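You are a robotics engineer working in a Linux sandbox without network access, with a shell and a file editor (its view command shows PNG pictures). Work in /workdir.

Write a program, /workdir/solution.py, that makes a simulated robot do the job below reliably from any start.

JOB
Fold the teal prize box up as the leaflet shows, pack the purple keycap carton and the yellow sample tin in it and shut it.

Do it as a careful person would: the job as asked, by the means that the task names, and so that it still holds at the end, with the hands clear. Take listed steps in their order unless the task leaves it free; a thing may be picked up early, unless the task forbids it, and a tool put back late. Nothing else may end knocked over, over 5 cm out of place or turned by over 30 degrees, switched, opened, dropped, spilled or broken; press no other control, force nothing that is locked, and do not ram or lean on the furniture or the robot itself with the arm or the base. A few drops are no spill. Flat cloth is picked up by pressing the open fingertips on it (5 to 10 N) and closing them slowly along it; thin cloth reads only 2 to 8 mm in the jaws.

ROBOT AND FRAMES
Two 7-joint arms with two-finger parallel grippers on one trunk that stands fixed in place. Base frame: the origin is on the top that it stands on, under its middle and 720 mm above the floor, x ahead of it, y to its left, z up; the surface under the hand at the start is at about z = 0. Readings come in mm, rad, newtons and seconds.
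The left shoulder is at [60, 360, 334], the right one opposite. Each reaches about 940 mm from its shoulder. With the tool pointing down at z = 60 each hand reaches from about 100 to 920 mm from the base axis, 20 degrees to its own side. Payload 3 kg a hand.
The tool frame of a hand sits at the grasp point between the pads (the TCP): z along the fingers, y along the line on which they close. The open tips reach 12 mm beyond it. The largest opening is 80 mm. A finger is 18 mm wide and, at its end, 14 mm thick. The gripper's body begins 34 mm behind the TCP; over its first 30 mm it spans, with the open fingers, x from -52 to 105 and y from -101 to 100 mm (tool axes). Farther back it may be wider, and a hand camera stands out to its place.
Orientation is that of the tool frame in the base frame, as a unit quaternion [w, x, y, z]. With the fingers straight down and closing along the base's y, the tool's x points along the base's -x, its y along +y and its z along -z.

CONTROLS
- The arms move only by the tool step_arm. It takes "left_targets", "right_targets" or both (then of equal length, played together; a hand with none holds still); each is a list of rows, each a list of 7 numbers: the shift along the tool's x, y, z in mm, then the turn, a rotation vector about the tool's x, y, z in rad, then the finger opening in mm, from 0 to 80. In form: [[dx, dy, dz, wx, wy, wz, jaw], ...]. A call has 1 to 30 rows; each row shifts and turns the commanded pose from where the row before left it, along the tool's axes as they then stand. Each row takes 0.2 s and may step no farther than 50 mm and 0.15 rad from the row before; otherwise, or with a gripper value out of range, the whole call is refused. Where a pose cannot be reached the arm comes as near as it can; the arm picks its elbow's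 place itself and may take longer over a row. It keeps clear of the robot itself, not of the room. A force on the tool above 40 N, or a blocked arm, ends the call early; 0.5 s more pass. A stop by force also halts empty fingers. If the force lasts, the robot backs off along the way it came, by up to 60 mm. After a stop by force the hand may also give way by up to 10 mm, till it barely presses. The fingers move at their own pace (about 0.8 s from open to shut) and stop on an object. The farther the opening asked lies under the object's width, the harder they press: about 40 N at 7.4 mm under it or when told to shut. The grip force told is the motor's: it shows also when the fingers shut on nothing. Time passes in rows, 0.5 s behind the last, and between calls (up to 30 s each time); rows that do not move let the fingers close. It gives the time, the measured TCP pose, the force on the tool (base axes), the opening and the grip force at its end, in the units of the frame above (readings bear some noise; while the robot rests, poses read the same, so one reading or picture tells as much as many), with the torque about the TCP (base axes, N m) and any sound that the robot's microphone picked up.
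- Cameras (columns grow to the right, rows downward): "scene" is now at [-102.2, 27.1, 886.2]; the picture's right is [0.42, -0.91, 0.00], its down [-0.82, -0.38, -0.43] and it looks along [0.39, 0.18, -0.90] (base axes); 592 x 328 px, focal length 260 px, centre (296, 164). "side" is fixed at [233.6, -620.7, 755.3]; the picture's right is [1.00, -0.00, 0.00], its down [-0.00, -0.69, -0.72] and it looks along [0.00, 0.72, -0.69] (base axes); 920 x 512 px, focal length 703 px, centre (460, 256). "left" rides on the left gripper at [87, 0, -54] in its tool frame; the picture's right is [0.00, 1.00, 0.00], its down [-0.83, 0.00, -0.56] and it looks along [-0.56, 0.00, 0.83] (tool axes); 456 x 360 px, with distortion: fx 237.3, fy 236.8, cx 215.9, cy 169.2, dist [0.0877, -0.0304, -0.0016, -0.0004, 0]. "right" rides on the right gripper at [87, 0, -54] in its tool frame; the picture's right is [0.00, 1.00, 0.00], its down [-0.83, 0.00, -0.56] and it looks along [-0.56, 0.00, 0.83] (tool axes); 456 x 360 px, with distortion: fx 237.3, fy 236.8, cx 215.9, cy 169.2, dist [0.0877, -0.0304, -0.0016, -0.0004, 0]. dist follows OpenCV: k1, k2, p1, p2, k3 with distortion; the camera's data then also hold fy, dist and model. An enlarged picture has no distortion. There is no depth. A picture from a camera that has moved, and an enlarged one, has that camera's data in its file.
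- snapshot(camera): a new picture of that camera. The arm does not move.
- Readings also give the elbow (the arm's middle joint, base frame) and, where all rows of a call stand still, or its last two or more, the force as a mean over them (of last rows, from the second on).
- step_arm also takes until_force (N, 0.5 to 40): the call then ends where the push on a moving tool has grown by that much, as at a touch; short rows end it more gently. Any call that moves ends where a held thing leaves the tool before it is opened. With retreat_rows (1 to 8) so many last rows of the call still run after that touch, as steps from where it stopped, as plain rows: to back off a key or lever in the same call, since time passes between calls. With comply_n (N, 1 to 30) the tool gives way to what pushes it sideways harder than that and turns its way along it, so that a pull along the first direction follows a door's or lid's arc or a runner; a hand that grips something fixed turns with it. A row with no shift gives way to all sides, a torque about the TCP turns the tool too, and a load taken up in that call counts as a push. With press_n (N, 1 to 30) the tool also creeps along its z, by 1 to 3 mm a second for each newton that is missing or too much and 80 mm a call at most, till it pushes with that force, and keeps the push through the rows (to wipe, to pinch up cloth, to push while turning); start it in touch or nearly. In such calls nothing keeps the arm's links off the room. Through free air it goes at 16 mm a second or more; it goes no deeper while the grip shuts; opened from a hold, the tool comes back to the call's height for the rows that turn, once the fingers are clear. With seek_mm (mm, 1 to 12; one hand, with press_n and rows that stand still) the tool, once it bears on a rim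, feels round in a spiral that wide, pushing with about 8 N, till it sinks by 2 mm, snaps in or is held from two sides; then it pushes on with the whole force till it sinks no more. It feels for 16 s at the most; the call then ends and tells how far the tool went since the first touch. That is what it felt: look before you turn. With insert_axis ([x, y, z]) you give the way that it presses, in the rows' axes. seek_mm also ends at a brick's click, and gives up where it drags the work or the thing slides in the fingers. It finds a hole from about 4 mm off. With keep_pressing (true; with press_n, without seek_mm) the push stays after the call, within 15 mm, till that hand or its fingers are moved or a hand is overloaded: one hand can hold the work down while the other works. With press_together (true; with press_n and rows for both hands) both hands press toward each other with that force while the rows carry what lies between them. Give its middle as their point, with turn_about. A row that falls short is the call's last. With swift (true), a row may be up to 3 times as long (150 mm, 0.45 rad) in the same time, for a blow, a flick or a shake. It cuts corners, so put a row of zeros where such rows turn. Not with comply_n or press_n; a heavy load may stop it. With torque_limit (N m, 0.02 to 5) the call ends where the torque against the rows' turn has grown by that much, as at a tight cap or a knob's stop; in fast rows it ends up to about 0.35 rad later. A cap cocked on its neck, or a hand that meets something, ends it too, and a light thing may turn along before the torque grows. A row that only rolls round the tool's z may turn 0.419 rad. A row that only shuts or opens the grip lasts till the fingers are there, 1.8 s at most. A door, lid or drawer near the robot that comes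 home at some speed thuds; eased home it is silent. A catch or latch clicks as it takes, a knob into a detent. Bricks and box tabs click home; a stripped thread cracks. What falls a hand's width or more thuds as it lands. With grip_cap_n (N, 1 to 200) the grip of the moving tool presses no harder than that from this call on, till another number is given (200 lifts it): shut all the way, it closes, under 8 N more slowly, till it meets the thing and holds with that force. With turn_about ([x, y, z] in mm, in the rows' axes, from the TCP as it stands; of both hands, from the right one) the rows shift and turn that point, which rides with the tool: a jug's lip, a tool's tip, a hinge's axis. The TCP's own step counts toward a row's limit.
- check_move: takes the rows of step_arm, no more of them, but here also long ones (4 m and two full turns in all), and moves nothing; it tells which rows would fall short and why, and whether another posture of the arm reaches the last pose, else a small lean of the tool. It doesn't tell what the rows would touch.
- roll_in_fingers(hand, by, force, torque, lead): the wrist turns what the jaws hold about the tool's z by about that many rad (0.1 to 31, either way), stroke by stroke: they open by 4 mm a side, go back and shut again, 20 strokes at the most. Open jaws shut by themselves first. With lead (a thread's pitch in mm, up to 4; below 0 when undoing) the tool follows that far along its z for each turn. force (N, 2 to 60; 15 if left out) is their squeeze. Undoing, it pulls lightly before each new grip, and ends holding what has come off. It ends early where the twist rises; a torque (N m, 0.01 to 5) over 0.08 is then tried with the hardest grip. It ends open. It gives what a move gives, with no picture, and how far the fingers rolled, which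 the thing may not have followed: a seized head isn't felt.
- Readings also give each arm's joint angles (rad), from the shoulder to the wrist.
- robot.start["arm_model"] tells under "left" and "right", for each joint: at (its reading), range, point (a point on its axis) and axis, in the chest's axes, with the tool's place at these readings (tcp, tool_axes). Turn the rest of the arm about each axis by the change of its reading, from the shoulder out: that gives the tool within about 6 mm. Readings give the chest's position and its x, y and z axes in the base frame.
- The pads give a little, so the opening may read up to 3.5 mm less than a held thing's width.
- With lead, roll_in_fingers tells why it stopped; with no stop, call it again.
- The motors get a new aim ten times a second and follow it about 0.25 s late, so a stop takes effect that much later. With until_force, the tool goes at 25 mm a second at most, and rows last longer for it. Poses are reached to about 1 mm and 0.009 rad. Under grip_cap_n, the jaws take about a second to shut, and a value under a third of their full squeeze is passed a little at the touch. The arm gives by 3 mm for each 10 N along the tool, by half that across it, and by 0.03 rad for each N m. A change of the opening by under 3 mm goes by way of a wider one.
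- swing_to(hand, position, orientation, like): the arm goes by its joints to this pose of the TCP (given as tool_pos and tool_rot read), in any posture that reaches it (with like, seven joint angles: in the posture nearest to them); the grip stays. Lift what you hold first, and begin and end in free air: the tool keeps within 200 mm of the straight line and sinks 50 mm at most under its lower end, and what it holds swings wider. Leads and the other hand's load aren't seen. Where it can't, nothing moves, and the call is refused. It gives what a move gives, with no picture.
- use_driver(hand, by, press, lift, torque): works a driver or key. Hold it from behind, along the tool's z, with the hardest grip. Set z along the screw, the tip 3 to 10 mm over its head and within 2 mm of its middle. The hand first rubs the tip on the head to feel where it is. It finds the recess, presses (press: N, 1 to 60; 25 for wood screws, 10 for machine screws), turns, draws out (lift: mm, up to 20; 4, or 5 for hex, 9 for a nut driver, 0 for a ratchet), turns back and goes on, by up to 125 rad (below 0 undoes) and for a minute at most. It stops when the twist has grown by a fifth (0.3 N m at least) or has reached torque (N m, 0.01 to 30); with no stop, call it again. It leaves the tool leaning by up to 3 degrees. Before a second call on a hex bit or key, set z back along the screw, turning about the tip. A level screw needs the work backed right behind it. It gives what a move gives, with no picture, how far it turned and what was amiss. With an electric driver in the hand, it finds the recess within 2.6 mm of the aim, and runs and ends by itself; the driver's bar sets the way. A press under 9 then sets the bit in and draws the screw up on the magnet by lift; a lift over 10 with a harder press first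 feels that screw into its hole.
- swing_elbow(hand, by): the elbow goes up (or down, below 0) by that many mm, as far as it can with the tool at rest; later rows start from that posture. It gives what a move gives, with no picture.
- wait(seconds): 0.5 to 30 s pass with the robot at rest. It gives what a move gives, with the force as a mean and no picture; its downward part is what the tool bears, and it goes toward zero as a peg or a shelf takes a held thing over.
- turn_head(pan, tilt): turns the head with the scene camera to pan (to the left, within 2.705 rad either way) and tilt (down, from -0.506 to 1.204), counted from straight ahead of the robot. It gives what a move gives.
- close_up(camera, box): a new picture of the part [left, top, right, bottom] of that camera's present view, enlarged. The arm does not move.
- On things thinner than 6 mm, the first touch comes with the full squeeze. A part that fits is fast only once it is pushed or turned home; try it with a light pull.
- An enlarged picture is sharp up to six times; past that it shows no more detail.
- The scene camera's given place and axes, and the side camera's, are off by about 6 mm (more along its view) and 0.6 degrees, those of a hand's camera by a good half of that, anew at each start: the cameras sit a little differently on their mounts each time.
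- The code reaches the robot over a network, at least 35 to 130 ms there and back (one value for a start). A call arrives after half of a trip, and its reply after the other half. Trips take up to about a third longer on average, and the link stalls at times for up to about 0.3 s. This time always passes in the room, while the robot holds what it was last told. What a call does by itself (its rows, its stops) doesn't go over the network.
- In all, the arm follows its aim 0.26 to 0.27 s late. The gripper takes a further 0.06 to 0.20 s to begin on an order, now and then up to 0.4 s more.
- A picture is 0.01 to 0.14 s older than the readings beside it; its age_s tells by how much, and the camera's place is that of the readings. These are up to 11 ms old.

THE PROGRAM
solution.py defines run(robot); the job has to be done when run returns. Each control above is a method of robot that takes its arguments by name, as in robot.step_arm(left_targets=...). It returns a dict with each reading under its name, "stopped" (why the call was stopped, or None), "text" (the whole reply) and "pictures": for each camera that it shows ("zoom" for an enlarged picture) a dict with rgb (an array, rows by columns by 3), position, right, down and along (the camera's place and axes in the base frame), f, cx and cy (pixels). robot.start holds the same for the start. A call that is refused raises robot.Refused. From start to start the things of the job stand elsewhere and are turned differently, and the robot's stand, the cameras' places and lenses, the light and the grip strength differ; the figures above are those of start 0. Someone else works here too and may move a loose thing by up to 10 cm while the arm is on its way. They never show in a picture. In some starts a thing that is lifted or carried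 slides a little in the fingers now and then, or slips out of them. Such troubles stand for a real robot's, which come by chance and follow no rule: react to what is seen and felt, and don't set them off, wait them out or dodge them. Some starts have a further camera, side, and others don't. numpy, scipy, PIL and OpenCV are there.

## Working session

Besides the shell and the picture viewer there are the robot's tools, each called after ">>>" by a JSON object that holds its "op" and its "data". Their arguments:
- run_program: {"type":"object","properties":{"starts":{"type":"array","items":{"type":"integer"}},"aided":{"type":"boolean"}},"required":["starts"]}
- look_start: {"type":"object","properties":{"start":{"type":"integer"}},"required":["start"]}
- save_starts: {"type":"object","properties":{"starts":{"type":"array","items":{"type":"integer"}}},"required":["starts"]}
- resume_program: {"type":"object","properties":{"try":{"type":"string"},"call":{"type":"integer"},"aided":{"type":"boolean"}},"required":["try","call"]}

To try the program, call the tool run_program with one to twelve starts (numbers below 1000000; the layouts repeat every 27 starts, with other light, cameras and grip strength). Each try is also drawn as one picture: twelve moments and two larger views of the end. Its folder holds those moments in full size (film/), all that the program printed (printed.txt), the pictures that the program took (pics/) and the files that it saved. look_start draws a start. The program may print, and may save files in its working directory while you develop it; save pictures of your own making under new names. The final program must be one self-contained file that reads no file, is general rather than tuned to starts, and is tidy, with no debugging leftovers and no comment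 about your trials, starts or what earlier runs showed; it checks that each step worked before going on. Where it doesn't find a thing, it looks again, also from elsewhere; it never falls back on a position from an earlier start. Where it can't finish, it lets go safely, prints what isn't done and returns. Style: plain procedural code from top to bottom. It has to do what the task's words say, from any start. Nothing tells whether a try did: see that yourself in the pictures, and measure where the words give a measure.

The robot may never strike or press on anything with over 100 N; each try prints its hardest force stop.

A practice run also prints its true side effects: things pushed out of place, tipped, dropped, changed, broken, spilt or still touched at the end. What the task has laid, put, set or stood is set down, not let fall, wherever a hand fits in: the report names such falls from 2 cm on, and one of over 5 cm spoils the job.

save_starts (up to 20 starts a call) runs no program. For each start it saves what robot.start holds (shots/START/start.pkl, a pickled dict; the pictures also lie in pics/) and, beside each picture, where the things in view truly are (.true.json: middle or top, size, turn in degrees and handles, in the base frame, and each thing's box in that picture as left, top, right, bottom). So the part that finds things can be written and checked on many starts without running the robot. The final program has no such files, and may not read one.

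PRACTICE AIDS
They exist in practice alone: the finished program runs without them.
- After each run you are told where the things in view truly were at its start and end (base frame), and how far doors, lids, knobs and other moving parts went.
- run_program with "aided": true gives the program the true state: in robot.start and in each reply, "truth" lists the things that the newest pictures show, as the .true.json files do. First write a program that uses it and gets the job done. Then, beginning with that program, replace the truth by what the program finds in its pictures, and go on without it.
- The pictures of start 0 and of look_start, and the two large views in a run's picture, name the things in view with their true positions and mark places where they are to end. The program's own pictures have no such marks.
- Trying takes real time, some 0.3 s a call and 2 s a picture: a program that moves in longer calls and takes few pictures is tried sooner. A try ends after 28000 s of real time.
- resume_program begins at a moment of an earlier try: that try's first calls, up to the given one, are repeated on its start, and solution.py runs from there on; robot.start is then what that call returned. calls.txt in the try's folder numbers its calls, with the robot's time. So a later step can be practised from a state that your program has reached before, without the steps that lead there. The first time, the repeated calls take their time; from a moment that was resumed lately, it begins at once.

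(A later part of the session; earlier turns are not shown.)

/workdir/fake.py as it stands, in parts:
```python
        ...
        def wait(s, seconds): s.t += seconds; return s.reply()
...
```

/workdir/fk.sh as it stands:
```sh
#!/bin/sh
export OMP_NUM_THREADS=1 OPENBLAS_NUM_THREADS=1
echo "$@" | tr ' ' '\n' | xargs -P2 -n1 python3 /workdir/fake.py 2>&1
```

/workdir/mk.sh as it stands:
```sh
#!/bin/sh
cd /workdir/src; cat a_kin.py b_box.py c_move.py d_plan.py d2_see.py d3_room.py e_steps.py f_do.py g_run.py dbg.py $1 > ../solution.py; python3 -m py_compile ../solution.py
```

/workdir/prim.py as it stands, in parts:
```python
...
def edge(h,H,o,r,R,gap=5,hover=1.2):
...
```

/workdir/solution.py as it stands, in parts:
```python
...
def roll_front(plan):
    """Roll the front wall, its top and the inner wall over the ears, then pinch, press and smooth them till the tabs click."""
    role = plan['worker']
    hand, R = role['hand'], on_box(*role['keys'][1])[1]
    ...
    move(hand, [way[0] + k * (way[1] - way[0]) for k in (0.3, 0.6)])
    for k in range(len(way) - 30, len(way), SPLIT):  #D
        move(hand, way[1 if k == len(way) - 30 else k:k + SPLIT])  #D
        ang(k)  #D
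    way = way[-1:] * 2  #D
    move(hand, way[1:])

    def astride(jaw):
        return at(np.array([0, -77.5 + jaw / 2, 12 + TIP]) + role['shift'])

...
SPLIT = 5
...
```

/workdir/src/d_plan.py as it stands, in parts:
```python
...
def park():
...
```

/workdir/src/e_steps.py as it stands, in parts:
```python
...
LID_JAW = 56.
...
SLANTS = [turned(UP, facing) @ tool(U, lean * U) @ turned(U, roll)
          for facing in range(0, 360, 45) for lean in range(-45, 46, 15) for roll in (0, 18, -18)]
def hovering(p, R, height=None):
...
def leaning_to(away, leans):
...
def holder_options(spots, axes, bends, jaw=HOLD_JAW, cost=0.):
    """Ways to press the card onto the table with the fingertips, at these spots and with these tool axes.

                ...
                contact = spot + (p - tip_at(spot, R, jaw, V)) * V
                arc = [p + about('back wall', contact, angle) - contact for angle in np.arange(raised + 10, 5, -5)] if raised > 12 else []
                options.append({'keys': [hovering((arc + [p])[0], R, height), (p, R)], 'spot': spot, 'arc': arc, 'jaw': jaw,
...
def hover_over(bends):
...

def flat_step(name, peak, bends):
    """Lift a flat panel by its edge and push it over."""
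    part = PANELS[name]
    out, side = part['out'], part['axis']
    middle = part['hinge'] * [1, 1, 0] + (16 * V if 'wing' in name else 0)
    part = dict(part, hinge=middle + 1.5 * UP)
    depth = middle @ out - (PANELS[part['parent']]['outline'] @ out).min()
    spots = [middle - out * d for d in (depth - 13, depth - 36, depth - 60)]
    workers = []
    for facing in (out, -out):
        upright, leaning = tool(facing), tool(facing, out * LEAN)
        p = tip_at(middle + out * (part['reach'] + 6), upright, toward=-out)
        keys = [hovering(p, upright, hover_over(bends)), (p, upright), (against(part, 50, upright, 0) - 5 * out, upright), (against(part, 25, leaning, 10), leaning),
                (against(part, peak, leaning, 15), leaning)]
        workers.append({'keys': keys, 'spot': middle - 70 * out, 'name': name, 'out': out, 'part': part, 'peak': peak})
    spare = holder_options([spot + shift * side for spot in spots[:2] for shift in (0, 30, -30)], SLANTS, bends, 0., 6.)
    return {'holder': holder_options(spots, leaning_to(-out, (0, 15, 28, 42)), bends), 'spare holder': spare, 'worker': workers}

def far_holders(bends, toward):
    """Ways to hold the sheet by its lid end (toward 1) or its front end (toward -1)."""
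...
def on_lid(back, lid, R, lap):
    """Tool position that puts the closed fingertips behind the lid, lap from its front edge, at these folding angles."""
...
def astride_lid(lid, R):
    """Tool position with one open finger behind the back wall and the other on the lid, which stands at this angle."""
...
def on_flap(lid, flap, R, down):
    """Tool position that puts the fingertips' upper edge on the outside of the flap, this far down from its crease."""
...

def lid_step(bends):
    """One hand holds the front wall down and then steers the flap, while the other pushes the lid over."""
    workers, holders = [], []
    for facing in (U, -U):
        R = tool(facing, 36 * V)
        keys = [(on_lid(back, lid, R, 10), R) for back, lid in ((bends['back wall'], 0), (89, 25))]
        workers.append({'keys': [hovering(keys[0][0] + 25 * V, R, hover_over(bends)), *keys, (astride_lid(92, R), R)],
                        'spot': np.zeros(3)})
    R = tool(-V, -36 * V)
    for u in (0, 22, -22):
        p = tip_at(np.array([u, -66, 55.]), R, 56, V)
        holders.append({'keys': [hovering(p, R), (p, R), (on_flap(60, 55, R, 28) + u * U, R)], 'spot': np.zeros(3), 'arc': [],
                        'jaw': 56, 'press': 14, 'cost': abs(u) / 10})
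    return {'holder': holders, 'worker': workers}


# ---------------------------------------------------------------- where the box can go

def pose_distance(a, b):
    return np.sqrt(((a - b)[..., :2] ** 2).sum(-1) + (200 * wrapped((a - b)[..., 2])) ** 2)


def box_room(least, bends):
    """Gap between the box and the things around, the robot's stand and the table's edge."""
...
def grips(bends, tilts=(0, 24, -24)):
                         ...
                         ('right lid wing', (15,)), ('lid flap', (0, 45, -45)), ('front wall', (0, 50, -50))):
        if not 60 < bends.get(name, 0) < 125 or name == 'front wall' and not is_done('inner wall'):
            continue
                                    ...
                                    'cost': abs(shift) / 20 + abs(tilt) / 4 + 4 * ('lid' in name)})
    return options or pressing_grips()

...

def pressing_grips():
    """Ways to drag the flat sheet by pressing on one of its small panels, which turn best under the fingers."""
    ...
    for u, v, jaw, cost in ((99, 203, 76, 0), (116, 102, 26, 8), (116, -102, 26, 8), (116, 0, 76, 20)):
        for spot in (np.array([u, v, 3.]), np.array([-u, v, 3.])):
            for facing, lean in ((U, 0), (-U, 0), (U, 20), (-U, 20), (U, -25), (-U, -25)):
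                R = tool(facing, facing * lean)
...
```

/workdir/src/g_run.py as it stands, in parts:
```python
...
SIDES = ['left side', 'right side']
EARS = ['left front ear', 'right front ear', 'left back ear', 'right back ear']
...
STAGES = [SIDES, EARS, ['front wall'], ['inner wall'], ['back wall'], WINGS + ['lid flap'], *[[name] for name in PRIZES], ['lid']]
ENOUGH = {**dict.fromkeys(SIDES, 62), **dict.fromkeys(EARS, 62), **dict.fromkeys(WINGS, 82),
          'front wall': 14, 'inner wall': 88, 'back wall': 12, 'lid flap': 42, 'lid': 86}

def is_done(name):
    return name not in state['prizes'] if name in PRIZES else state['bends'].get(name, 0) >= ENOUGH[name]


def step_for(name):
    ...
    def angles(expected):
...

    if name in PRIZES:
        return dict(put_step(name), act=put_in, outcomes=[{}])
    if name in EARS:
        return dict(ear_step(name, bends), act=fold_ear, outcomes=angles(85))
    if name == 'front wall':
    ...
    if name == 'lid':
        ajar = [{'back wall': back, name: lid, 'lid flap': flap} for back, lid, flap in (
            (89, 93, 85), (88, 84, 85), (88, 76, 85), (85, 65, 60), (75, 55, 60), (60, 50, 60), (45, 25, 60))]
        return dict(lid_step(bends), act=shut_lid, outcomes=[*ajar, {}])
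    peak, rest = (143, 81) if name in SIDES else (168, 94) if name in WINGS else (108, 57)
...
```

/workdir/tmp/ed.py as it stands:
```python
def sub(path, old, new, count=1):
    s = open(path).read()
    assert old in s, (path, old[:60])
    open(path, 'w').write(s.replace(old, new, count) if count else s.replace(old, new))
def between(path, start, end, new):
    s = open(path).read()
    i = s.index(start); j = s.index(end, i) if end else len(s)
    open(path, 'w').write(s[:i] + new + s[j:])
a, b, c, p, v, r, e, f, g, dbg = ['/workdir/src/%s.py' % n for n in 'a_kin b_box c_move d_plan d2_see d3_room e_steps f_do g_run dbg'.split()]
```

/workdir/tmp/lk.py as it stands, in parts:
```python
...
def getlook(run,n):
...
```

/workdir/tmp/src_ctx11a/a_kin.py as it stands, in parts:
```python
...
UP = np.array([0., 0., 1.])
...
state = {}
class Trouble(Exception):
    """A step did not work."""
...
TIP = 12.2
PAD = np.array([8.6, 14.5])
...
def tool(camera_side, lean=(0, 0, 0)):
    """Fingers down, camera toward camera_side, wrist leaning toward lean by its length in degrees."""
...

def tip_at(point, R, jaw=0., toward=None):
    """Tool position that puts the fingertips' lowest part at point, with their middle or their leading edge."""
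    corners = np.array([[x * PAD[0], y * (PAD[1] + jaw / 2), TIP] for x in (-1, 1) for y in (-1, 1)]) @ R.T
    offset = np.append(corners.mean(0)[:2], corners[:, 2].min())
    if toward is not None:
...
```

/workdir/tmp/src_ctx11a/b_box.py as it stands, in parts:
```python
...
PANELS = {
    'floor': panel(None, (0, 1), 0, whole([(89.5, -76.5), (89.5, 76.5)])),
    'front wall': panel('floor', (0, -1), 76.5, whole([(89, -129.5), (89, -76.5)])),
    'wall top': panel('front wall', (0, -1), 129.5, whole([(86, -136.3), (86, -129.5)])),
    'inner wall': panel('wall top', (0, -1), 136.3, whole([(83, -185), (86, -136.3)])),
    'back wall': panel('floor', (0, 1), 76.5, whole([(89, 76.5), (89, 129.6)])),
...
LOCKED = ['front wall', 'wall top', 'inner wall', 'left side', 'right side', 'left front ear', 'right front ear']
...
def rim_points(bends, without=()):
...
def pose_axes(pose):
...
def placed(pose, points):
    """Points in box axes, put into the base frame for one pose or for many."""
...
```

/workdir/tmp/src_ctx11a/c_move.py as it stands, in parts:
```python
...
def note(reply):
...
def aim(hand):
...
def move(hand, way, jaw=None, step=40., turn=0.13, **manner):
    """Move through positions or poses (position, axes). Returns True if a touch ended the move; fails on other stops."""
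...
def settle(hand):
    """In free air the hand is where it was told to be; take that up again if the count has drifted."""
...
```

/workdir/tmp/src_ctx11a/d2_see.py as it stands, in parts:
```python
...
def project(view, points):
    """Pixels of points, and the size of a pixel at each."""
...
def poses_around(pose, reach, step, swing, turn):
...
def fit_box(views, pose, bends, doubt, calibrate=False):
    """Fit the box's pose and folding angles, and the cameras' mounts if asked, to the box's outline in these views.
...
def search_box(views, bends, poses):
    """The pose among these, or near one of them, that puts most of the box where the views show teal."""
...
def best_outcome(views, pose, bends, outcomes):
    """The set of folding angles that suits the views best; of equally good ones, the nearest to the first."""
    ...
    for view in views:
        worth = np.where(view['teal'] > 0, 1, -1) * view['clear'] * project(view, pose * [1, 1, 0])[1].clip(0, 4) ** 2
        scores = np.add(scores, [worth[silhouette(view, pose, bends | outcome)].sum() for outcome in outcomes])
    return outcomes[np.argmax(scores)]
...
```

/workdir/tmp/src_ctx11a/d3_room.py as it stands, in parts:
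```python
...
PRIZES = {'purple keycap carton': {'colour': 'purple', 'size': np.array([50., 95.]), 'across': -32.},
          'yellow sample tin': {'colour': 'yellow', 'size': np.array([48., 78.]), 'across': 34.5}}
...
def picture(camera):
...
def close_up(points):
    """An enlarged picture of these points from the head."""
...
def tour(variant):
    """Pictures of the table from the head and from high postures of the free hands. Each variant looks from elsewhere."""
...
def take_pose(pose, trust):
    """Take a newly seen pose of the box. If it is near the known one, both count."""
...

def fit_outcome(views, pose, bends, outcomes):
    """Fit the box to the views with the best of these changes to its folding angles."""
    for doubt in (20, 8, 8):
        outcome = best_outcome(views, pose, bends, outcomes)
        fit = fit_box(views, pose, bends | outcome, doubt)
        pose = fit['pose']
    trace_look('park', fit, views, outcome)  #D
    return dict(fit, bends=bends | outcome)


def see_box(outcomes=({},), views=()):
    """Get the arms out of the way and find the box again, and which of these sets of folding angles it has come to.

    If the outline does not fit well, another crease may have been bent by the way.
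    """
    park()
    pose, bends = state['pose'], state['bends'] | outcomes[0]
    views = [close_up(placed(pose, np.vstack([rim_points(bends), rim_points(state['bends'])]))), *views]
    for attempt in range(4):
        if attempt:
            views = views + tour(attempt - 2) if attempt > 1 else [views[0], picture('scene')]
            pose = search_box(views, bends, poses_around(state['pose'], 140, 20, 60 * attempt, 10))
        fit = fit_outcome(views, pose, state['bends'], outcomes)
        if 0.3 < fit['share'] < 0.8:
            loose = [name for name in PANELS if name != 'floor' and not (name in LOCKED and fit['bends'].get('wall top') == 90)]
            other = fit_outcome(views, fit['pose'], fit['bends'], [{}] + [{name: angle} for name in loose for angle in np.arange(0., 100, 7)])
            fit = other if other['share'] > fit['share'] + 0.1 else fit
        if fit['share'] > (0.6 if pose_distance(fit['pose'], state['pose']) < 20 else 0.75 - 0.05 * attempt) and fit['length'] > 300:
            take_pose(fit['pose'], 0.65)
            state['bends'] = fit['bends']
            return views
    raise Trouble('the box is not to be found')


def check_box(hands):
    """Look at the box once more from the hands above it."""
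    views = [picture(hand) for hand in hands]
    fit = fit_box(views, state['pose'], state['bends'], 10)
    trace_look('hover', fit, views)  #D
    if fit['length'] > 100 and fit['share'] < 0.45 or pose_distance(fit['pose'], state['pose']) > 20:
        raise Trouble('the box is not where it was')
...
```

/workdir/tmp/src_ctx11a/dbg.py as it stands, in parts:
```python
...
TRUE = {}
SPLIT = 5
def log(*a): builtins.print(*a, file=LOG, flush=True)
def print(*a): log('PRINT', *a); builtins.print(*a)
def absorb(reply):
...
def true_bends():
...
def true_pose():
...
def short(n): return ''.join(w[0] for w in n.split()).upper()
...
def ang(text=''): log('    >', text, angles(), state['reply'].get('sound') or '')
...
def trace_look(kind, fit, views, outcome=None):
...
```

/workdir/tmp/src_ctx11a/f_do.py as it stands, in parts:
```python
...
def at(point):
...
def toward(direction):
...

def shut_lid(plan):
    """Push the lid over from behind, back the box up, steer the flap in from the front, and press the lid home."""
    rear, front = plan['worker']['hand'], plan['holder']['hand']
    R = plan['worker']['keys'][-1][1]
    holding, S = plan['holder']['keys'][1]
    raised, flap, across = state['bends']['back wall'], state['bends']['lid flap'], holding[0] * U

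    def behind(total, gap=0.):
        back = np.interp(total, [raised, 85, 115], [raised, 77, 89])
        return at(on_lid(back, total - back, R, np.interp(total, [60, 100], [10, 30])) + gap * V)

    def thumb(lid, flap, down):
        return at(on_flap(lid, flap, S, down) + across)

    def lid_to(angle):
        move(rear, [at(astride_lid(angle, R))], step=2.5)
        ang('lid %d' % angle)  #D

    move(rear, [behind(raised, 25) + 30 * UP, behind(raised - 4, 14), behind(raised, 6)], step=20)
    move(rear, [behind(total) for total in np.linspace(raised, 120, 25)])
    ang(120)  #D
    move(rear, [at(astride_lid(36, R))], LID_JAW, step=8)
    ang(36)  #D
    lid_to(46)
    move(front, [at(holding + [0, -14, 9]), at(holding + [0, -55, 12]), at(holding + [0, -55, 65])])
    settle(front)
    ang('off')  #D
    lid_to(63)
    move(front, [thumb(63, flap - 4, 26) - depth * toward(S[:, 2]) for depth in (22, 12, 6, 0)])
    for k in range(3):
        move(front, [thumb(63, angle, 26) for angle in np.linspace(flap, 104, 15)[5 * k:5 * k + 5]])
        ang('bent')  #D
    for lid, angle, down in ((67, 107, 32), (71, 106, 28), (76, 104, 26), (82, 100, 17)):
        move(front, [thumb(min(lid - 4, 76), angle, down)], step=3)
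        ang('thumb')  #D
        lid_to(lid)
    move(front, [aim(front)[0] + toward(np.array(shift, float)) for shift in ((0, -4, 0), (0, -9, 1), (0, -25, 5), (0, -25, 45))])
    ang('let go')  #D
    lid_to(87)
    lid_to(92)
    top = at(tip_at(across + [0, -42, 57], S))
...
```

View /workdir/tmp/m.png

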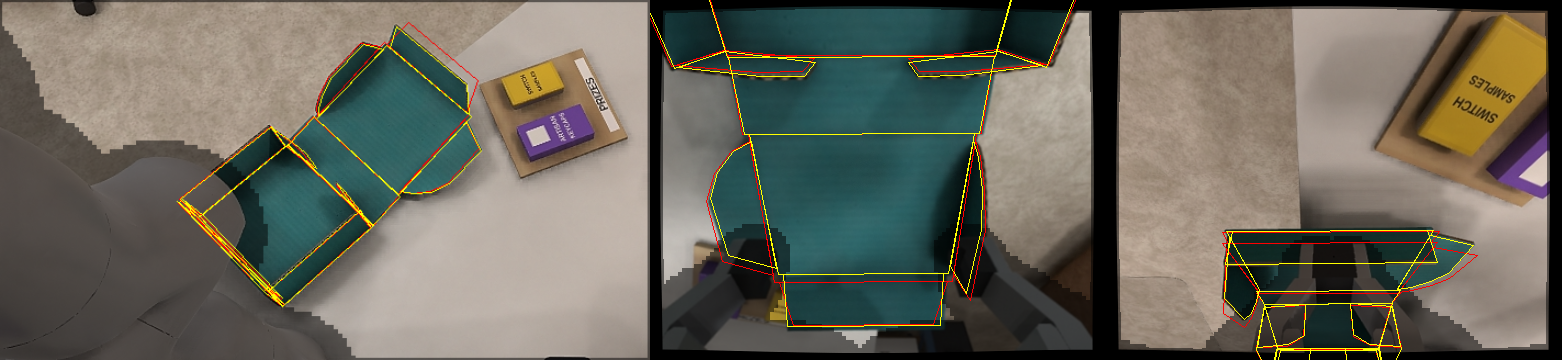

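```bash
cd /workdir && cat > tmp/e1.py <<'E'
from ed import *
sub(v,"""        worth = np.where(view['teal'] > 0, 1, -1) * view['clear'] * project(view, pose * [1, 1, 0])[1].clip(0, 4) ** 2
""","""        size = np.minimum((view['origin'][2] - 30) / np.maximum(-view['rays'][..., 2], 0.3) / view['focal'][0], 4)
        worth = np.where(view['teal'] > 0, 1, -1) * view['clear'] * np.kron(size ** 2, np.ones((4, 4)))
""")
between(r,"def fit_outcome(","def check_box(",'''def fit_outcome(views, pose, bends, outcomes):
    """Fit the box to the views with the best of these changes to its folding angles. The raised lid may have sunk a little."""
    for doubt in (20, 8, 8):
        outcome = best_outcome(views, pose, bends, outcomes)
        fit = fit_box(views, pose, bends | outcome, doubt)
        pose = fit['pose']
        if bends.get('back wall') and 'back wall' not in outcome:
            bends = bends | {'back wall': (bends['back wall'] + fit['bends']['back wall']) / 2}
    trace_look('park', fit, views, outcome)  #D
    return dict(fit, bends=bends | outcome)


def fit_any_change(views, pose, outcomes):
    """Fit the box with one of these outcomes. If the outline does not fit well, another crease may have been bent by the way."""
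    fit = fit_outcome(views, pose, state['bends'], outcomes)
    if not 0.3 < fit['share'] < 0.8:
        return fit
    loose = [name for name in PANELS if name != 'floor' and not (name in LOCKED and fit['bends'].get('wall top') == 90)]
    changes = [{}] + [{name: angle} for name in loose for angle in np.arange(0., 100, 7)]
    other = max((fit_outcome(views, start, fit['bends'], changes) for start in (pose, fit['pose'])), key=lambda fit: fit['share'])
    return other if other['share'] > fit['share'] + 0.1 else fit


def see_box(outcomes=({},), views=()):
    """Get the arms out of the way and find the box again, and which of these sets of folding angles it has come to.

    The worse the outline fits, and the farther the box seems to have moved, the more views are taken.
    """
    park()
    pose, bends = state['pose'], state['bends'] | outcomes[0]
    views = [close_up(placed(pose, np.vstack([rim_points(bends), rim_points(state['bends'])]))), *views]
    for attempt, enough in enumerate((0.75, 0.75, 0.65, 0.55)):
        if attempt == 1 and fit['share'] > 0.6:
            continue
        if attempt:
            views = views + tour(attempt - 2) if attempt > 1 else [views[0], picture('scene')]
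            pose = search_box(views, bends, poses_around(state['pose'], 140, 20, 60 * attempt, 10)) if fit['share'] <= 0.6 else fit['pose']
        fit = fit_any_change(views, pose, outcomes)
        if fit['share'] > enough - 0.12 * (pose_distance(fit['pose'], state['pose']) < 8) and fit['length'] > 300:
            take_pose(fit['pose'], 0.65)
            state['bends'] = fit['bends']
            return views
    raise Trouble('the box is not to be found')


''')
sub(a,'''def tip_at(point, R, jaw=0., toward=None):
    """Tool position that puts the fingertips' lowest part at point, with their middle or their leading edge."""
    corners = np.array([[x * PAD[0], y * (PAD[1] + jaw / 2), TIP] for x in (-1, 1) for y in (-1, 1)]) @ R.T
''','''def tip_corners(R, jaw):
    return np.array([[x * PAD[0], y * (PAD[1] + jaw / 2), TIP] for x in (-1, 1) for y in (-1, 1)]) @ R.T


def tip_at(point, R, jaw=0., toward=None):
    """Tool position that puts the fingertips' lowest part at point, with their middle or their leading edge."""
    corners = tip_corners(R, jaw)
''')
sub(e,"if raised > 12 else []","if raised else []")
between(e,"def flat_step(","    workers = []\n    for facing in (out, -out):",'''def flat_step(name, peak, bends):
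    """Lift a flat panel by its edge and push it over. Its neighbour is held down well inside its far edge, or it would tip."""
    part = PANELS[name]
    out, side = part['out'], part['axis']
    middle = part['hinge'] * [1, 1, 0] + (16 * V if 'wing' in name else 0)
    part = dict(part, hinge=middle + 1.5 * UP)
    far = middle + out * ((PANELS[part['parent']]['outline'] - middle) @ out).min()

    def steady(options):
        corners = [option['keys'][1][0] + tip_corners(option['keys'][1][1], option['jaw']) for option in options]
        levers = [((each[each[:, 2] < 4] - far) @ out).max() for each in corners]
        return [dict(option, cost=option['cost'] + max(36 - lever, 0) / 3) for option, lever in zip(options, levers) if lever > 21]

    usual = holder_options([far + out * d for d in (14, 30, 44, 62)], leaning_to(-out, (0, 15, 28, 42)), bends)
    spare = holder_options([far + out * d + shift * side for d in (22, 40) for shift in (0, 30, -30)], SLANTS, bends, 0., 6.)
''')
between(e,"    spare = holder_options([spot + shift","def far_holders","""    return {'holder': steady(usual), 'spare holder': steady(spare), 'worker': workers}


""")
sub(e,"if not 60 < bends.get(name, 0) < 125 or","if not 70 <= bends.get(name, 0) < 125 or")
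sub(e,"return options or pressing_grips()","return options or pressing_grips(bends)")
sub(e,"def pressing_grips():","def pressing_grips(bends):")
sub(e,"""        for spot in (np.array([u, v, 3.]), np.array([-u, v, 3.])):
            for facing""","""        for spot in [np.array([sign * u, v, 3.]) for sign, word in ((1, 'right'), (-1, 'left')) if bends.get(word + ' side', 0) < 10]:
            for facing""")
sub(g,"dict.fromkeys(SIDES, 62)","dict.fromkeys(SIDES, 70)")
sub(g,"'back wall': 12,","'back wall': 7,")
sub(g,"""    return name not in state['prizes'] if name in PRIZES else state['bends'].get(name, 0) >= ENOUGH[name]
""","""    if name in PRIZES:
        return name not in state['prizes']
    return state['bends'].get(name, 0) >= ENOUGH[name] or any(is_done(ear) for ear in EARS if PANELS[ear]['parent'] == name)
""")
E
PYTHONPATH=tmp python3 tmp/e1.py && ./mk.sh && cat > tmp/t30.py <<'E'
exec(open('/workdir/tmp/lk.py').read().split("if __name__")[0])
G['log']=lambda *a: print(*a); G['dump']=lambda *a,**k:0; state['npic']=0
def angles_(name,expected): return [{name: angle} for angle in (expected, *np.arange(0., expected + 5, 4))]
for run,n,out in (('074_start0',93,angles_('lid flap',57)),('074_start0',96,angles_('lid flap',57)),('074_start9',10,[{}]),('074_start9',13,[{}]),('074_start9',6,angles_('right side',81))):
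    d,views=getlook(run,n); print(run,n,{short(k):a for k,a in true_bends().items()})
    f=fit_any_change(views,state['pose'],out); print('  =>',f['share'],{short(k):round(a) for k,a in f['bends'].items()})
E
python3 tmp/t30.py
```

```text
074_start0 93 {'IW': 99.7, 'WT': 79.4, 'LFE': 89.6, 'FW': 89.6, 'LS': 90.7, 'LBE': 83.1, 'RFE': 89.6, 'LLW': 95.0, 'BW': 11.3, 'L': -0.4, 'LF': 58.6, 'RBE': 83.2, 'RLW': 0.8, 'RS': 90.9}
LOOK 0 park pic 0 share 0.99 len 2310 moved [-1.7 -0.6 -0.1] err [-1.7 -1.3 -0.1] {'LF': (60, 60, 58.6)}
  => 0.9878787878787879 {'LS': 90, 'RS': 90, 'RBE': 85, 'RFE': 90, 'LBE': 85, 'LFE': 90, 'FW': 90, 'WT': 90, 'IW': 90, 'BW': 11, 'LLW': 96, 'LF': 60}
074_start0 96 {'IW': 99.7, 'WT': 79.4, 'LFE': 89.6, 'FW': 89.6, 'LS': 90.7, 'LBE': 83.1, 'RFE': 89.6, 'LLW': 95.0, 'BW': 12.7, 'L': -0.3, 'LF': 58.5, 'RBE': 83.3, 'RLW': 0.8, 'RS': 90.8}
LOOK 0 park pic 0 share 0.98 len 2464 moved [-2.2 -0.6 -0.2] err [-1.3 -1.1 -0.1] {'LF': (60, 60, 58.5)}
  => 0.9772727272727273 {'LS': 90, 'RS': 90, 'RBE': 85, 'RFE': 90, 'LBE': 85, 'LFE': 90, 'FW': 90, 'WT': 90, 'IW': 90, 'BW': 12, 'LLW': 96, 'LF': 60}
074_start9 10 {'LLW': 1.3, 'LF': -0.0, 'L': -0.0, 'LBE': -0.7, 'BW': 0.0, 'RLW': 0.9, 'RBE': -1.2, 'LS': 82.0, 'LFE': -0.7, 'FW': 0.0, 'WT': 0.0, 'IW': -0.0, 'RFE': -0.7, 'RS': 46.3}
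LOOK 0 park pic 0 share 0.70 len 1792 moved [-19.1   0.7  -1.3] err [17.6 -1.6  0.4] 
LOOK 0 park pic 0 share 0.84 len 1736 moved [-19.1   0.7  -1.3] err [17.7 -1.6  0.4] {'LS': (56, 57, 82.0)}
LOOK 0 park pic 0 share 0.84 len 1736 moved [-19.1   0.7  -1.3] err [17.7 -1.6  0.4] {'LS': (56, 57, 82.0)}
  => 0.8387096774193549 {'RS': 68, 'LS': 56}
074_start9 13 {'LLW': 1.3, 'LF': -0.0, 'L': -0.0, 'LBE': -0.7, 'BW': -0.0, 'RLW': 0.9, 'RBE': -1.2, 'LS': 81.7, 'LFE': -0.7, 'FW': 0.1, 'WT': -0.0, 'IW': -0.0, 'RFE': -0.7, 'RS': 61.4}
LOOK 0 park pic 0 share 0.71 len 1428 moved [-12.5   6.4  -0.3] err [ 1.1  2.  -0.3] 
LOOK 0 park pic 0 share 0.60 len 1638 moved [ 1.8  3.  -0.3] err [15.4 -1.4 -0.3] {'RS': (98, 98, 61.4)}
LOOK 0 park pic 0 share 0.90 len 1414 moved [-12.8   7.8  -0.3] err [ 0.8  3.4 -0.3] {'LS': (84, 84, 81.7)}
  => 0.900990099009901 {'RS': 68, 'LS': 84}
074_start9 6 {'LLW': 1.4, 'LF': -0.0, 'L': -0.0, 'LBE': 0.2, 'BW': 0.0, 'RLW': 1.0, 'RBE': -1.3, 'LS': 0.9, 'LFE': 0.2, 'FW': 0.2, 'WT': -0.0, 'IW': -0.0, 'RFE': -0.7, 'RS': 61.4}
LOOK 0 park pic 0 share 0.96 len 2856 moved [-14.8   0.1  -0.6] err [ 1.5 -0.9  0.4] {'RS': (68, 67, 61.4)}
  => 0.9607843137254902 {'RS': 68}
```

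```bash
cd /workdir && python3 tmp/lk.py 074_start9 10 && cat > tmp/t31.py <<'E'
exec(open('/workdir/tmp/lk.py').read().split("if __name__")[0])
d,views=getlook('074_start9',10)
loose = [name for name in PANELS if name != 'floor']
changes = [{}] + [{name: angle} for name in loose for angle in np.arange(0., 100, 7)]
print(best_outcome(views,state['pose'],state['bends'],changes), state['pose'], true_pose())
for b in ({'right side':46},{'right side':68}):
  for doubt in (20,8):
    f=fit_box(views,state['pose'],state['bends']|b,doubt); print(b,doubt,f['share'],f['pose'],f['bends'])
E
python3 tmp/t31.py
```

```text
{'LLW': 1.3, 'LF': -0.0, 'L': -0.0, 'LBE': -0.7, 'BW': 0.0, 'RLW': 0.9, 'RBE': -1.2, 'LS': 82.0, 'LFE': -0.7, 'FW': 0.0, 'WT': 0.0, 'IW': -0.0, 'RFE': -0.7, 'RS': 46.3} 
 {'RS': 68, 'LS': 84} {}
{'left side': np.float64(28.0)} [ 272.7 -217.5   -3.9] [ 296.  -246.     2.3]
{'right side': 46} 20 0.16049382716049382 [ 273. -219.   -4.] {'right side': np.float64(46.0), 'left side': np.float64(84.03117912342374)}
{'right side': 46} 8 0.17073170731707318 [ 272.2 -218.3   -4. ] {'right side': np.float64(46.0), 'left side': np.float64(84.03823578185927)}
{'right side': 68} 20 0.6929133858267716 [ 285.4 -231.8   -4. ] {'right side': np.float64(69.01887620009039), 'left side': np.float64(84.00088237218073)}
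{'right side': 68} 8 0.13861386138613863 [ 272.2 -218.3   -4. ] {'right side': np.float64(68.0), 'left side': np.float64(84.03823578185927)}
```

View /workdir/tmp/m.png

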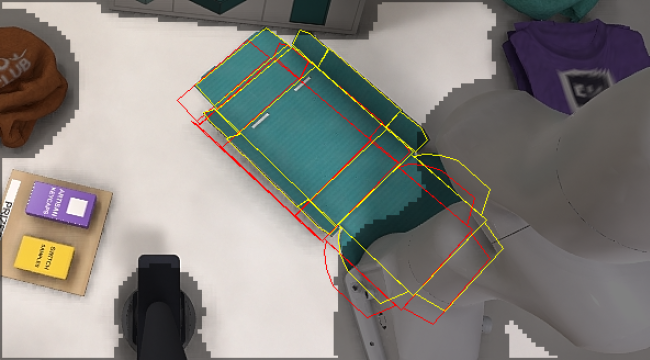

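```bash
cd /workdir && cat > tmp/e1.py <<'E'
from ed import *
between(r,"def fit_any_change(","def check_box(",'''def fit_any_change(views, outcomes, reach, swing):
    """Fit the box with one of these outcomes. If the outline does not fit well, it has moved, or another crease was bent."""
    fit = fit_outcome(views, state['pose'], state['bends'], outcomes)
    if fit['share'] < 0.8:
        pose = search_box(views, state['bends'] | outcomes[0], poses_around(state['pose'], reach, 20, swing, 10))
        fit = max(fit, fit_outcome(views, pose, state['bends'], outcomes), key=lambda fit: fit['share'])
    if not 0.3 < fit['share'] < 0.8:
        return fit
    loose = [name for name in PANELS if name != 'floor' and not (name in LOCKED and fit['bends'].get('wall top') == 90)]
    other = fit_outcome(views, fit['pose'], fit['bends'], [{}] + [{name: angle} for name in loose for angle in np.arange(0., 100, 7)])
    return other if other['share'] > fit['share'] + 0.1 else fit


def see_box(outcomes=({},), views=()):
    """Get the arms out of the way and find the box again, and which of these sets of folding angles it has come to.

    The worse the outline fits, and the farther the box seems to have moved, the more views are taken.
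    """
    park()
    views = [close_up(placed(state['pose'], np.vstack([rim_points(state['bends'] | outcome) for outcome in ({}, outcomes[0])]))), *views]
    for attempt, enough in enumerate((0.75, 0.75, 0.65, 0.55)):
        if attempt:
            views = views + (tour(attempt - 2) if attempt > 1 else [picture('scene')])
        fit = fit_any_change(views, outcomes, 140 if attempt else 60, 20 + 50 * attempt)
        if fit['share'] > enough - 0.12 * (pose_distance(fit['pose'], state['pose']) < 8) and fit['length'] > 300:
            take_pose(fit['pose'], 0.65)
            state['bends'] = fit['bends']
            return views
        views = views[:1] + views[1:] * (fit['share'] > 0.5 or attempt > 0)
    raise Trouble('the box is not to be found')


''')
E
PYTHONPATH=tmp python3 tmp/e1.py && ./mk.sh && sed -i "s/fit_any_change(views,state\['pose'\],out)/fit_any_change(views,out,60,20)/" tmp/t30.py && python3 tmp/t30.py | grep -v "^074"; (./fk.sh 19 20 21 0 2 3 6 11 17 1 7 16 > tmp/fk1.txt &) 
```

```text
LOOK 0 park pic 0 share 0.99 len 2310 moved [-1.7 -0.6 -0.1] err [-1.7 -1.3 -0.1] {'LF': (60, 60, 58.6)}
  => 0.9878787878787879 {'LS': 90, 'RS': 90, 'RBE': 85, 'RFE': 90, 'LBE': 85, 'LFE': 90, 'FW': 90, 'WT': 90, 'IW': 90, 'BW': 11, 'LLW': 96, 'LF': 60}
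LOOK 0 park pic 0 share 0.98 len 2464 moved [-2.2 -0.6 -0.2] err [-1.3 -1.1 -0.1] {'LF': (60, 60, 58.5)}
  => 0.9772727272727273 {'LS': 90, 'RS': 90, 'RBE': 85, 'RFE': 90, 'LBE': 85, 'LFE': 90, 'FW': 90, 'WT': 90, 'IW': 90, 'BW': 12, 'LLW': 96, 'LF': 60}
LOOK 0 park pic 0 share 0.70 len 1792 moved [-19.1   0.7  -1.3] err [17.6 -1.6  0.4] 
LOOK 0 park pic 0 share 0.45 len 994 moved [-28.    0.9  -4.5] err [ 8.8 -1.7 -2.7] 
LOOK 0 park pic 0 share 0.84 len 1736 moved [-19.1   0.7  -1.3] err [17.7 -1.6  0.4] {'LS': (56, 57, 82.0)}
  => 0.8387096774193549 {'RS': 68, 'LS': 56}
LOOK 0 park pic 0 share 0.71 len 1428 moved [-12.5   6.4  -0.3] err [ 1.1  2.  -0.3] 
LOOK 0 park pic 0 share 0.71 len 1442 moved [-12.5   6.3  -0.3] err [ 1.1  1.9 -0.3] 
LOOK 0 park pic 0 share 0.90 len 1414 moved [-12.8   7.8  -0.3] err [ 0.8  3.4 -0.3] {'LS': (84, 84, 81.7)}
  => 0.900990099009901 {'RS': 68, 'LS': 84}
LOOK 0 park pic 0 share 0.96 len 2856 moved [-14.8   0.1  -0.6] err [ 1.5 -0.9  0.4] {'RS': (68, 67, 61.4)}
  => 0.9607843137254902 {'RS': 68}
```

```bash
cd /workdir && cat > tmp/e1.py <<'E'
from ed import *
sub(r,"    return other if other['share'] > fit['share'] + 0.1 else fit\n","    return max(fit, dict(other, share=other['share'] - 0.12), key=lambda fit: fit['share'])\n")
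between(e,"def lid_step(","    R = tool(-V, -36 * V)",'''def lid_step(bends):
    """One hand holds the front wall down and then steers the flap, while the other pushes the lid over.

    A lid whose own crease is still flat is raised by its edge. One that has been bent before stands up, and is met from behind.
    """
    workers, holders, raised, fresh = [], [], bends['back wall'], bends.get('lid', 0) < 15
    for facing in (U, -U):
        R = tool(facing, 36 * V)

        def behind(total):
            back = np.interp(total, [raised, max(raised + 1, 85), 115], [raised, max(raised, 77), 89])
            return on_lid(back, total - back, R, np.interp(total, [60, 100], [10, 30]))

        if fresh:
            approach = [behind(raised) + 25 * V + 30 * UP, behind(raised) + 14 * V, behind(raised) + 6 * V]
            way = [behind(total) for total in np.linspace(raised, 120, 25)]
        else:
            approach = [astride_lid(44, R) + (rim_points(bends)[:, 1].max() - 5) * V]
            way = list(np.linspace(approach[0], astride_lid(44, R), 25))
        keys = [(p, R) for p in (way[0], way[-2], astride_lid(92, R))]
        workers.append({'keys': [hovering(approach[0], R, hover_over(bends)), *keys], 'spot': np.zeros(3),
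                        'jaw': 0 if fresh else LID_JAW, 'approach': approach, 'way': way, 'fresh': fresh})
''')
src=open(f).read()
src=src[:src.index("def shut_lid(")]+'''def shut_lid(plan):
    """Push the lid over from behind, back the box up, steer the flap in from the front, and press the lid home."""
    role, rear, front = plan['worker'], plan['worker']['hand'], plan['holder']['hand']
    R, (holding, S) = role['keys'][-1][1], plan['holder']['keys'][1]
    across = holding[0] * U

    def thumb(lid, flap, down):
        return at(on_flap(lid, flap, S, down) + across)

    def lid_to(angle):
        move(rear, [at(astride_lid(angle, R))], step=2.5)
        ang('lid %d' % angle)  #D

    move(rear, list(at(np.array(role['approach']))), step=20)
    move(rear, list(at(np.array(role['way']))))
    ang(120)  #D
    if role['fresh']:
        move(rear, [at(astride_lid(36, R))], LID_JAW, step=8)
    lid_to(46)
    move(front, list(at(holding + np.array([[0, -14, 9], [0, -55, 12], [0, -55, 65]]))))
    settle(front)
    ang('off')  #D
    lid_to(63)
    flap = min(state['bends']['lid flap'], 65)
    if SABOTAGE and role['fresh']:  #D
        lid_to(75), lid_to(88), lid_to(60)  #D
        raise Trouble('sabotage')  #D
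    move(front, [thumb(63, flap - 4, 26) - depth * toward(S[:, 2]) for depth in (22, 12, 6, 0)])
    move(front, [thumb(63, angle, 26) for angle in np.linspace(flap, 104, 15)])
    ang('bent')  #D
    for lid, angle, down in ((67, 107, 32), (71, 106, 28), (76, 104, 26), (82, 100, 17)):
        move(front, [thumb(min(lid - 4, 76), angle, down)], step=3)
        lid_to(lid)
    move(front, list(aim(front)[0] + np.array([[0, -4, 0], [0, -9, 1], [0, -25, 5], [0, -25, 45]]) @ pose_axes(state['pose']).T))
    ang('let go')  #D
    lid_to(87)
    lid_to(92)
    top = at(tip_at(across + [0, -42, 57], S))
    move(front, [top + 40 * UP, top + 32 * UP])
    move(front, [top + 12 * UP], step=3)
    ang('half')  #D
    move(front, [top - 14 * UP], step=1.5, until_force=14)
    note(state['robot'].wait(seconds=6))
    ang('pressed %.1f' % (aim(front)[0] - top)[2])  #D
    move(front, [aim(front)[0] + 15 * UP, aim(front)[0] + 50 * UP])
    move(rear, [aim(rear)[0] + 5 * UP] * 4)
    move(rear, [aim(rear)[0] + (toward(V) + UP) * shift for shift in (3, 8, 25)])
    ang('clear')  #D
'''
open(f,'w').write(src)
between(g,"        ajar = [{'back wall'","        return dict(lid_step","""        ajar = [{'back wall': 89., name: lid, 'lid flap': 85.} for lid in (93., 84., 76.)]
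        ajar += [{'back wall': back, name: lid, 'lid flap': 60.} for back in np.arange(20., 91, 10) for lid in np.arange(0., 81, 10)]
""")
sub(dbg,"SPLIT = 5\n","SPLIT = 5\nSABOTAGE = False\n")
E
PYTHONPATH=tmp python3 tmp/e1.py; sleep 240; cat tmp/fk1.txt; grep -n "PLAN lid " -A60 runs/074_start5/log.txt | tail -52 | grep -E "^[0-9]+-(    >|LOOK)" | cut -c1-200 | sed -E 's/(FW|IW|LBE|LFE|RBE|RFE|WT|LS|RS)=-?[0-9]+ //g'
```

```text
19 sim 1053 calls 549 cpu 86: LS14 ~156 RS18 ~255 LFE21 LBE19 ~435 ~196 RBE19 ~39 RFE20 FW11 ~99 IW19 ~158 BW6 LF20 ~31 RLW15 ~83 LLW16 ~407 PKC9 (0, 0, 0) YST22 (0, 0, 0) ~216 L21 OK
20 sim 1044 calls 542 cpu 133: ~198 LS16 ~79 RS14 ~218 LFE22 LBE20 ~555 RBE21 RFE17 FW16 ~107 IW20 ~202 BW13 LF15 ~252 RLW15 ~316 LLW8 ~215 PKC22 (0, 0, 0) YST22 (0, 0, 0) ~271 L21 OK
0 sim 1031 calls 537 cpu 71: LS11 ~248 RS15 LFE22 RFE21 ~206 LBE21 ~435 RBE12 ~466 FW12 ~136 IW20 BW21 ~273 LLW14 ~149 LF17 ~512 ~102 RLW14 ~156 PKC22 (0, 0, 0) YST22 (0, 0, 0) ~271 L21 OK
21 sim 1102 calls 576 cpu 150: ~188 LS16 ~81 RS17 ~315 LFE19 ~66 LBE20 ~198 RFE21 ~474 RBE14 ~41 FW14 ~89 IW14 ~189 BW13 LF15 ~250 RLW12 ~309 LLW10 ~266 PKC20 (0, 0, 0) YST22 (0, 0, 0) ~276 L21 OK
2 sim 895 calls 465 cpu 57: LS16 ~229 RS21 LFE22 RFE22 ~185 LBE22 RBE20 FW19 IW20 BW22 ~339 LLW21 RLW21 LF11 ~191 PKC22 (0, 0, 0) YST22 (0, 0, 0) L12 OK
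3 sim 955 calls 500 cpu 51: ~113 LS14 ~159 RS20 LFE22 RFE21 ~198 LBE22 RBE20 FW19 IW19 BW21 LLW11 ~141 LF18 ~627 RLW19 ~57 PKC22 (0, 0, 0) YST22 (0, 0, 0) ~99 L21 OK
6 sim 1013 calls 529 cpu 82: ~213 LS15 ~97 RS17 RFE21 LFE15 ~210 LBE22 RBE20 FW19 IW19 BW21 ~160 LF16 ~224 LLW17 ~408 ~105 RLW19 ~115 PKC22 (0, 0, 0) YST22 (0, 0, 0) ~278 L21 OK
11 sim 1100 calls 568 cpu 84: ~115 RS9 ~132 LS13 ~411 LFE22 LBE18 RBE12 ~372 RFE12 ~354 FW18 IW21 BW21 ~47 LLW16 ~132 LF11 ~324 ~39 RLW21 ~244 PKC22 (0, 0, 0) YST22 (0, 0, 0) ~201 L21 OK
802-    > 120 BW=90 LLW=96 L=28 LF=59 RLW=95 @[[360, -222, 2], 0, 0] 
804-    > 36 BW=90 LLW=96 L=34 LF=59 RLW=95 @[[360, -222, 2], 0, 0] 
806-    > lid 46 BW=90 LLW=96 L=43 LF=59 RLW=95 @[[360, -222, 2], 0, 0] 
808-    > off BW=90 LLW=96 L=44 LF=59 RLW=95 @[[360, -222, 2], 0, 0] 
810-    > lid 63 BW=90 LLW=96 L=59 LF=59 RLW=95 @[[360, -222, 2], 0, 0] 
813-    > bent BW=90 LLW=96 L=61 LF=85 RLW=95 @[[361, -222, 2], 0, 0] 
815-    > bent BW=89 LLW=96 L=63 LF=95 RLW=95 @[[360, -221, 2], 1, 0] 
817-    > bent BW=87 LLW=96 L=65 LF=106 RLW=95 @[[361, -221, 2], 1, 0] 
819-    > thumb BW=85 LLW=96 L=70 LF=102 RLW=95 @[[360, -219, 2], 1, 0] 
821-    > lid 67 BW=85 LLW=96 L=70 LF=103 RLW=95 @[[360, -219, 2], 1, 0] 
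823-    > thumb BW=85 LLW=96 L=72 LF=101 RLW=94 @[[360, -219, 2], 1, 0] 
825-    > lid 71 BW=85 LLW=96 L=73 LF=101 RLW=94 @[[360, -219, 2], 1, 0] 
827-    > thumb BW=86 LLW=96 L=76 LF=100 RLW=94 @[[360, -218, 2], 1, 0] 
829-    > lid 76 BW=86 LLW=96 L=76 LF=99 RLW=94 @[[360, -218, 2], 1, 0] 
831-    > thumb BW=86 LLW=96 L=77 LF=93 RLW=94 @[[360, -218, 2], 1, 0] 
833-    > lid 82 BW=86 LLW=96 L=81 LF=93 RLW=94 @[[360, -218, 2], 1, 0] 
835-    > let go BW=87 LLW=95 L=83 LF=93 RLW=94 @[[360, -218, 2], 1, 0] 
837-    > lid 87 BW=87 LLW=95 L=86 LF=92 RLW=94 @[[360, -218, 2], 1, 0] 
839-    > lid 92 BW=88 LLW=95 L=92 LF=88 RLW=94 @[[360, -217, 2], 1, 0] 
842-    > half BW=88 LLW=95 L=92 LF=88 RLW=94 @[[360, -217, 2], 1, 0] 
844-    > down BW=88 LLW=95 L=95 LF=84 RLW=94 @[[360, -217, 2], 1, 0] 
845-    > pressed BW=88 LLW=95 L=95 LF=84 RLW=94 @[[360, -217, 2], 1, 0] 
847-    > up BW=88 LLW=95 L=95 LF=84 RLW=94 @[[360, -217, 2], 1, 0] 
```

```bash
cd /workdir && cat > tmp/e1.py <<'E'
from ed import *
between(f,"    for k in range(len(way) - 30, len(way), SPLIT):","    move(hand, way[1:])\n","")
sub(f,"    move(hand, way[1:])\n","    move(hand, way[1:])\n    ang('rolled')  #D\n")
E
PYTHONPATH=tmp python3 tmp/e1.py; sleep 100; cat tmp/fk1.txt | tail -4; echo "SABOTAGE = True" > src/x_sab.py; ./mk.sh x_sab.py; sed -n '/^def roll_front/,/def astride/p' solution.py
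```

```text
6 sim 1013 calls 529 cpu 82: ~213 LS15 ~97 RS17 RFE21 LFE15 ~210 LBE22 RBE20 FW19 IW19 BW21 ~160 LF16 ~224 LLW17 ~408 ~105 RLW19 ~115 PKC22 (0, 0, 0) YST22 (0, 0, 0) ~278 L21 OK
11 sim 1100 calls 568 cpu 84: ~115 RS9 ~132 LS13 ~411 LFE22 LBE18 RBE12 ~372 RFE12 ~354 FW18 IW21 BW21 ~47 LLW16 ~132 LF11 ~324 ~39 RLW21 ~244 PKC22 (0, 0, 0) YST22 (0, 0, 0) ~201 L21 OK
17 sim 929 calls 481 cpu 43: LS13 ~284 RS19 LFE22 RFE21 ~203 LBE22 RBE20 FW19 IW17 BW21 LLW16 ~326 RLW19 LF19 ~194 PKC22 (0, 0, 0) YST22 (0, 0, 0) ~131 L22 OK
1 sim 1164 calls 598 cpu 107: ~192 ~46 LS12 ~606 RS14 ~279 RFE22 RBE22 LFE21 ~180 LBE20 ~419 FW19 ~180 IW17 ~117 BW22 ~465 RLW22 LLW20 ~269 LF21 PKC18 (-10, 14, -26) PKC22 (-10, 0, 0) YST21 (-10, 0, 0) ~220 L15 OK
def roll_front(plan):
    """Roll the front wall, its top and the inner wall over the ears, then pinch, press and smooth them till the tabs click."""
    role = plan['worker']
    hand, R = role['hand'], on_box(*role['keys'][1])[1]
    arc = [pusher(np.array([0, -55 + 37 * np.cos(a), 57 - 37 * np.sin(a)])) for a in np.radians(np.arange(0, 53, 4))]
    way = list(at(np.array([*role['way'], *arc, *np.linspace(arc[-1], pusher(np.array([0, -35., 12])), 6)]) + role['shift']))
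    lower(hand, way[0], R)
    move(hand, [way[0] + k * (way[1] - way[0]) for k in (0.3, 0.6)])
    move(hand, way[1:])
    ang('rolled')  #D

    def astride(jaw):
```

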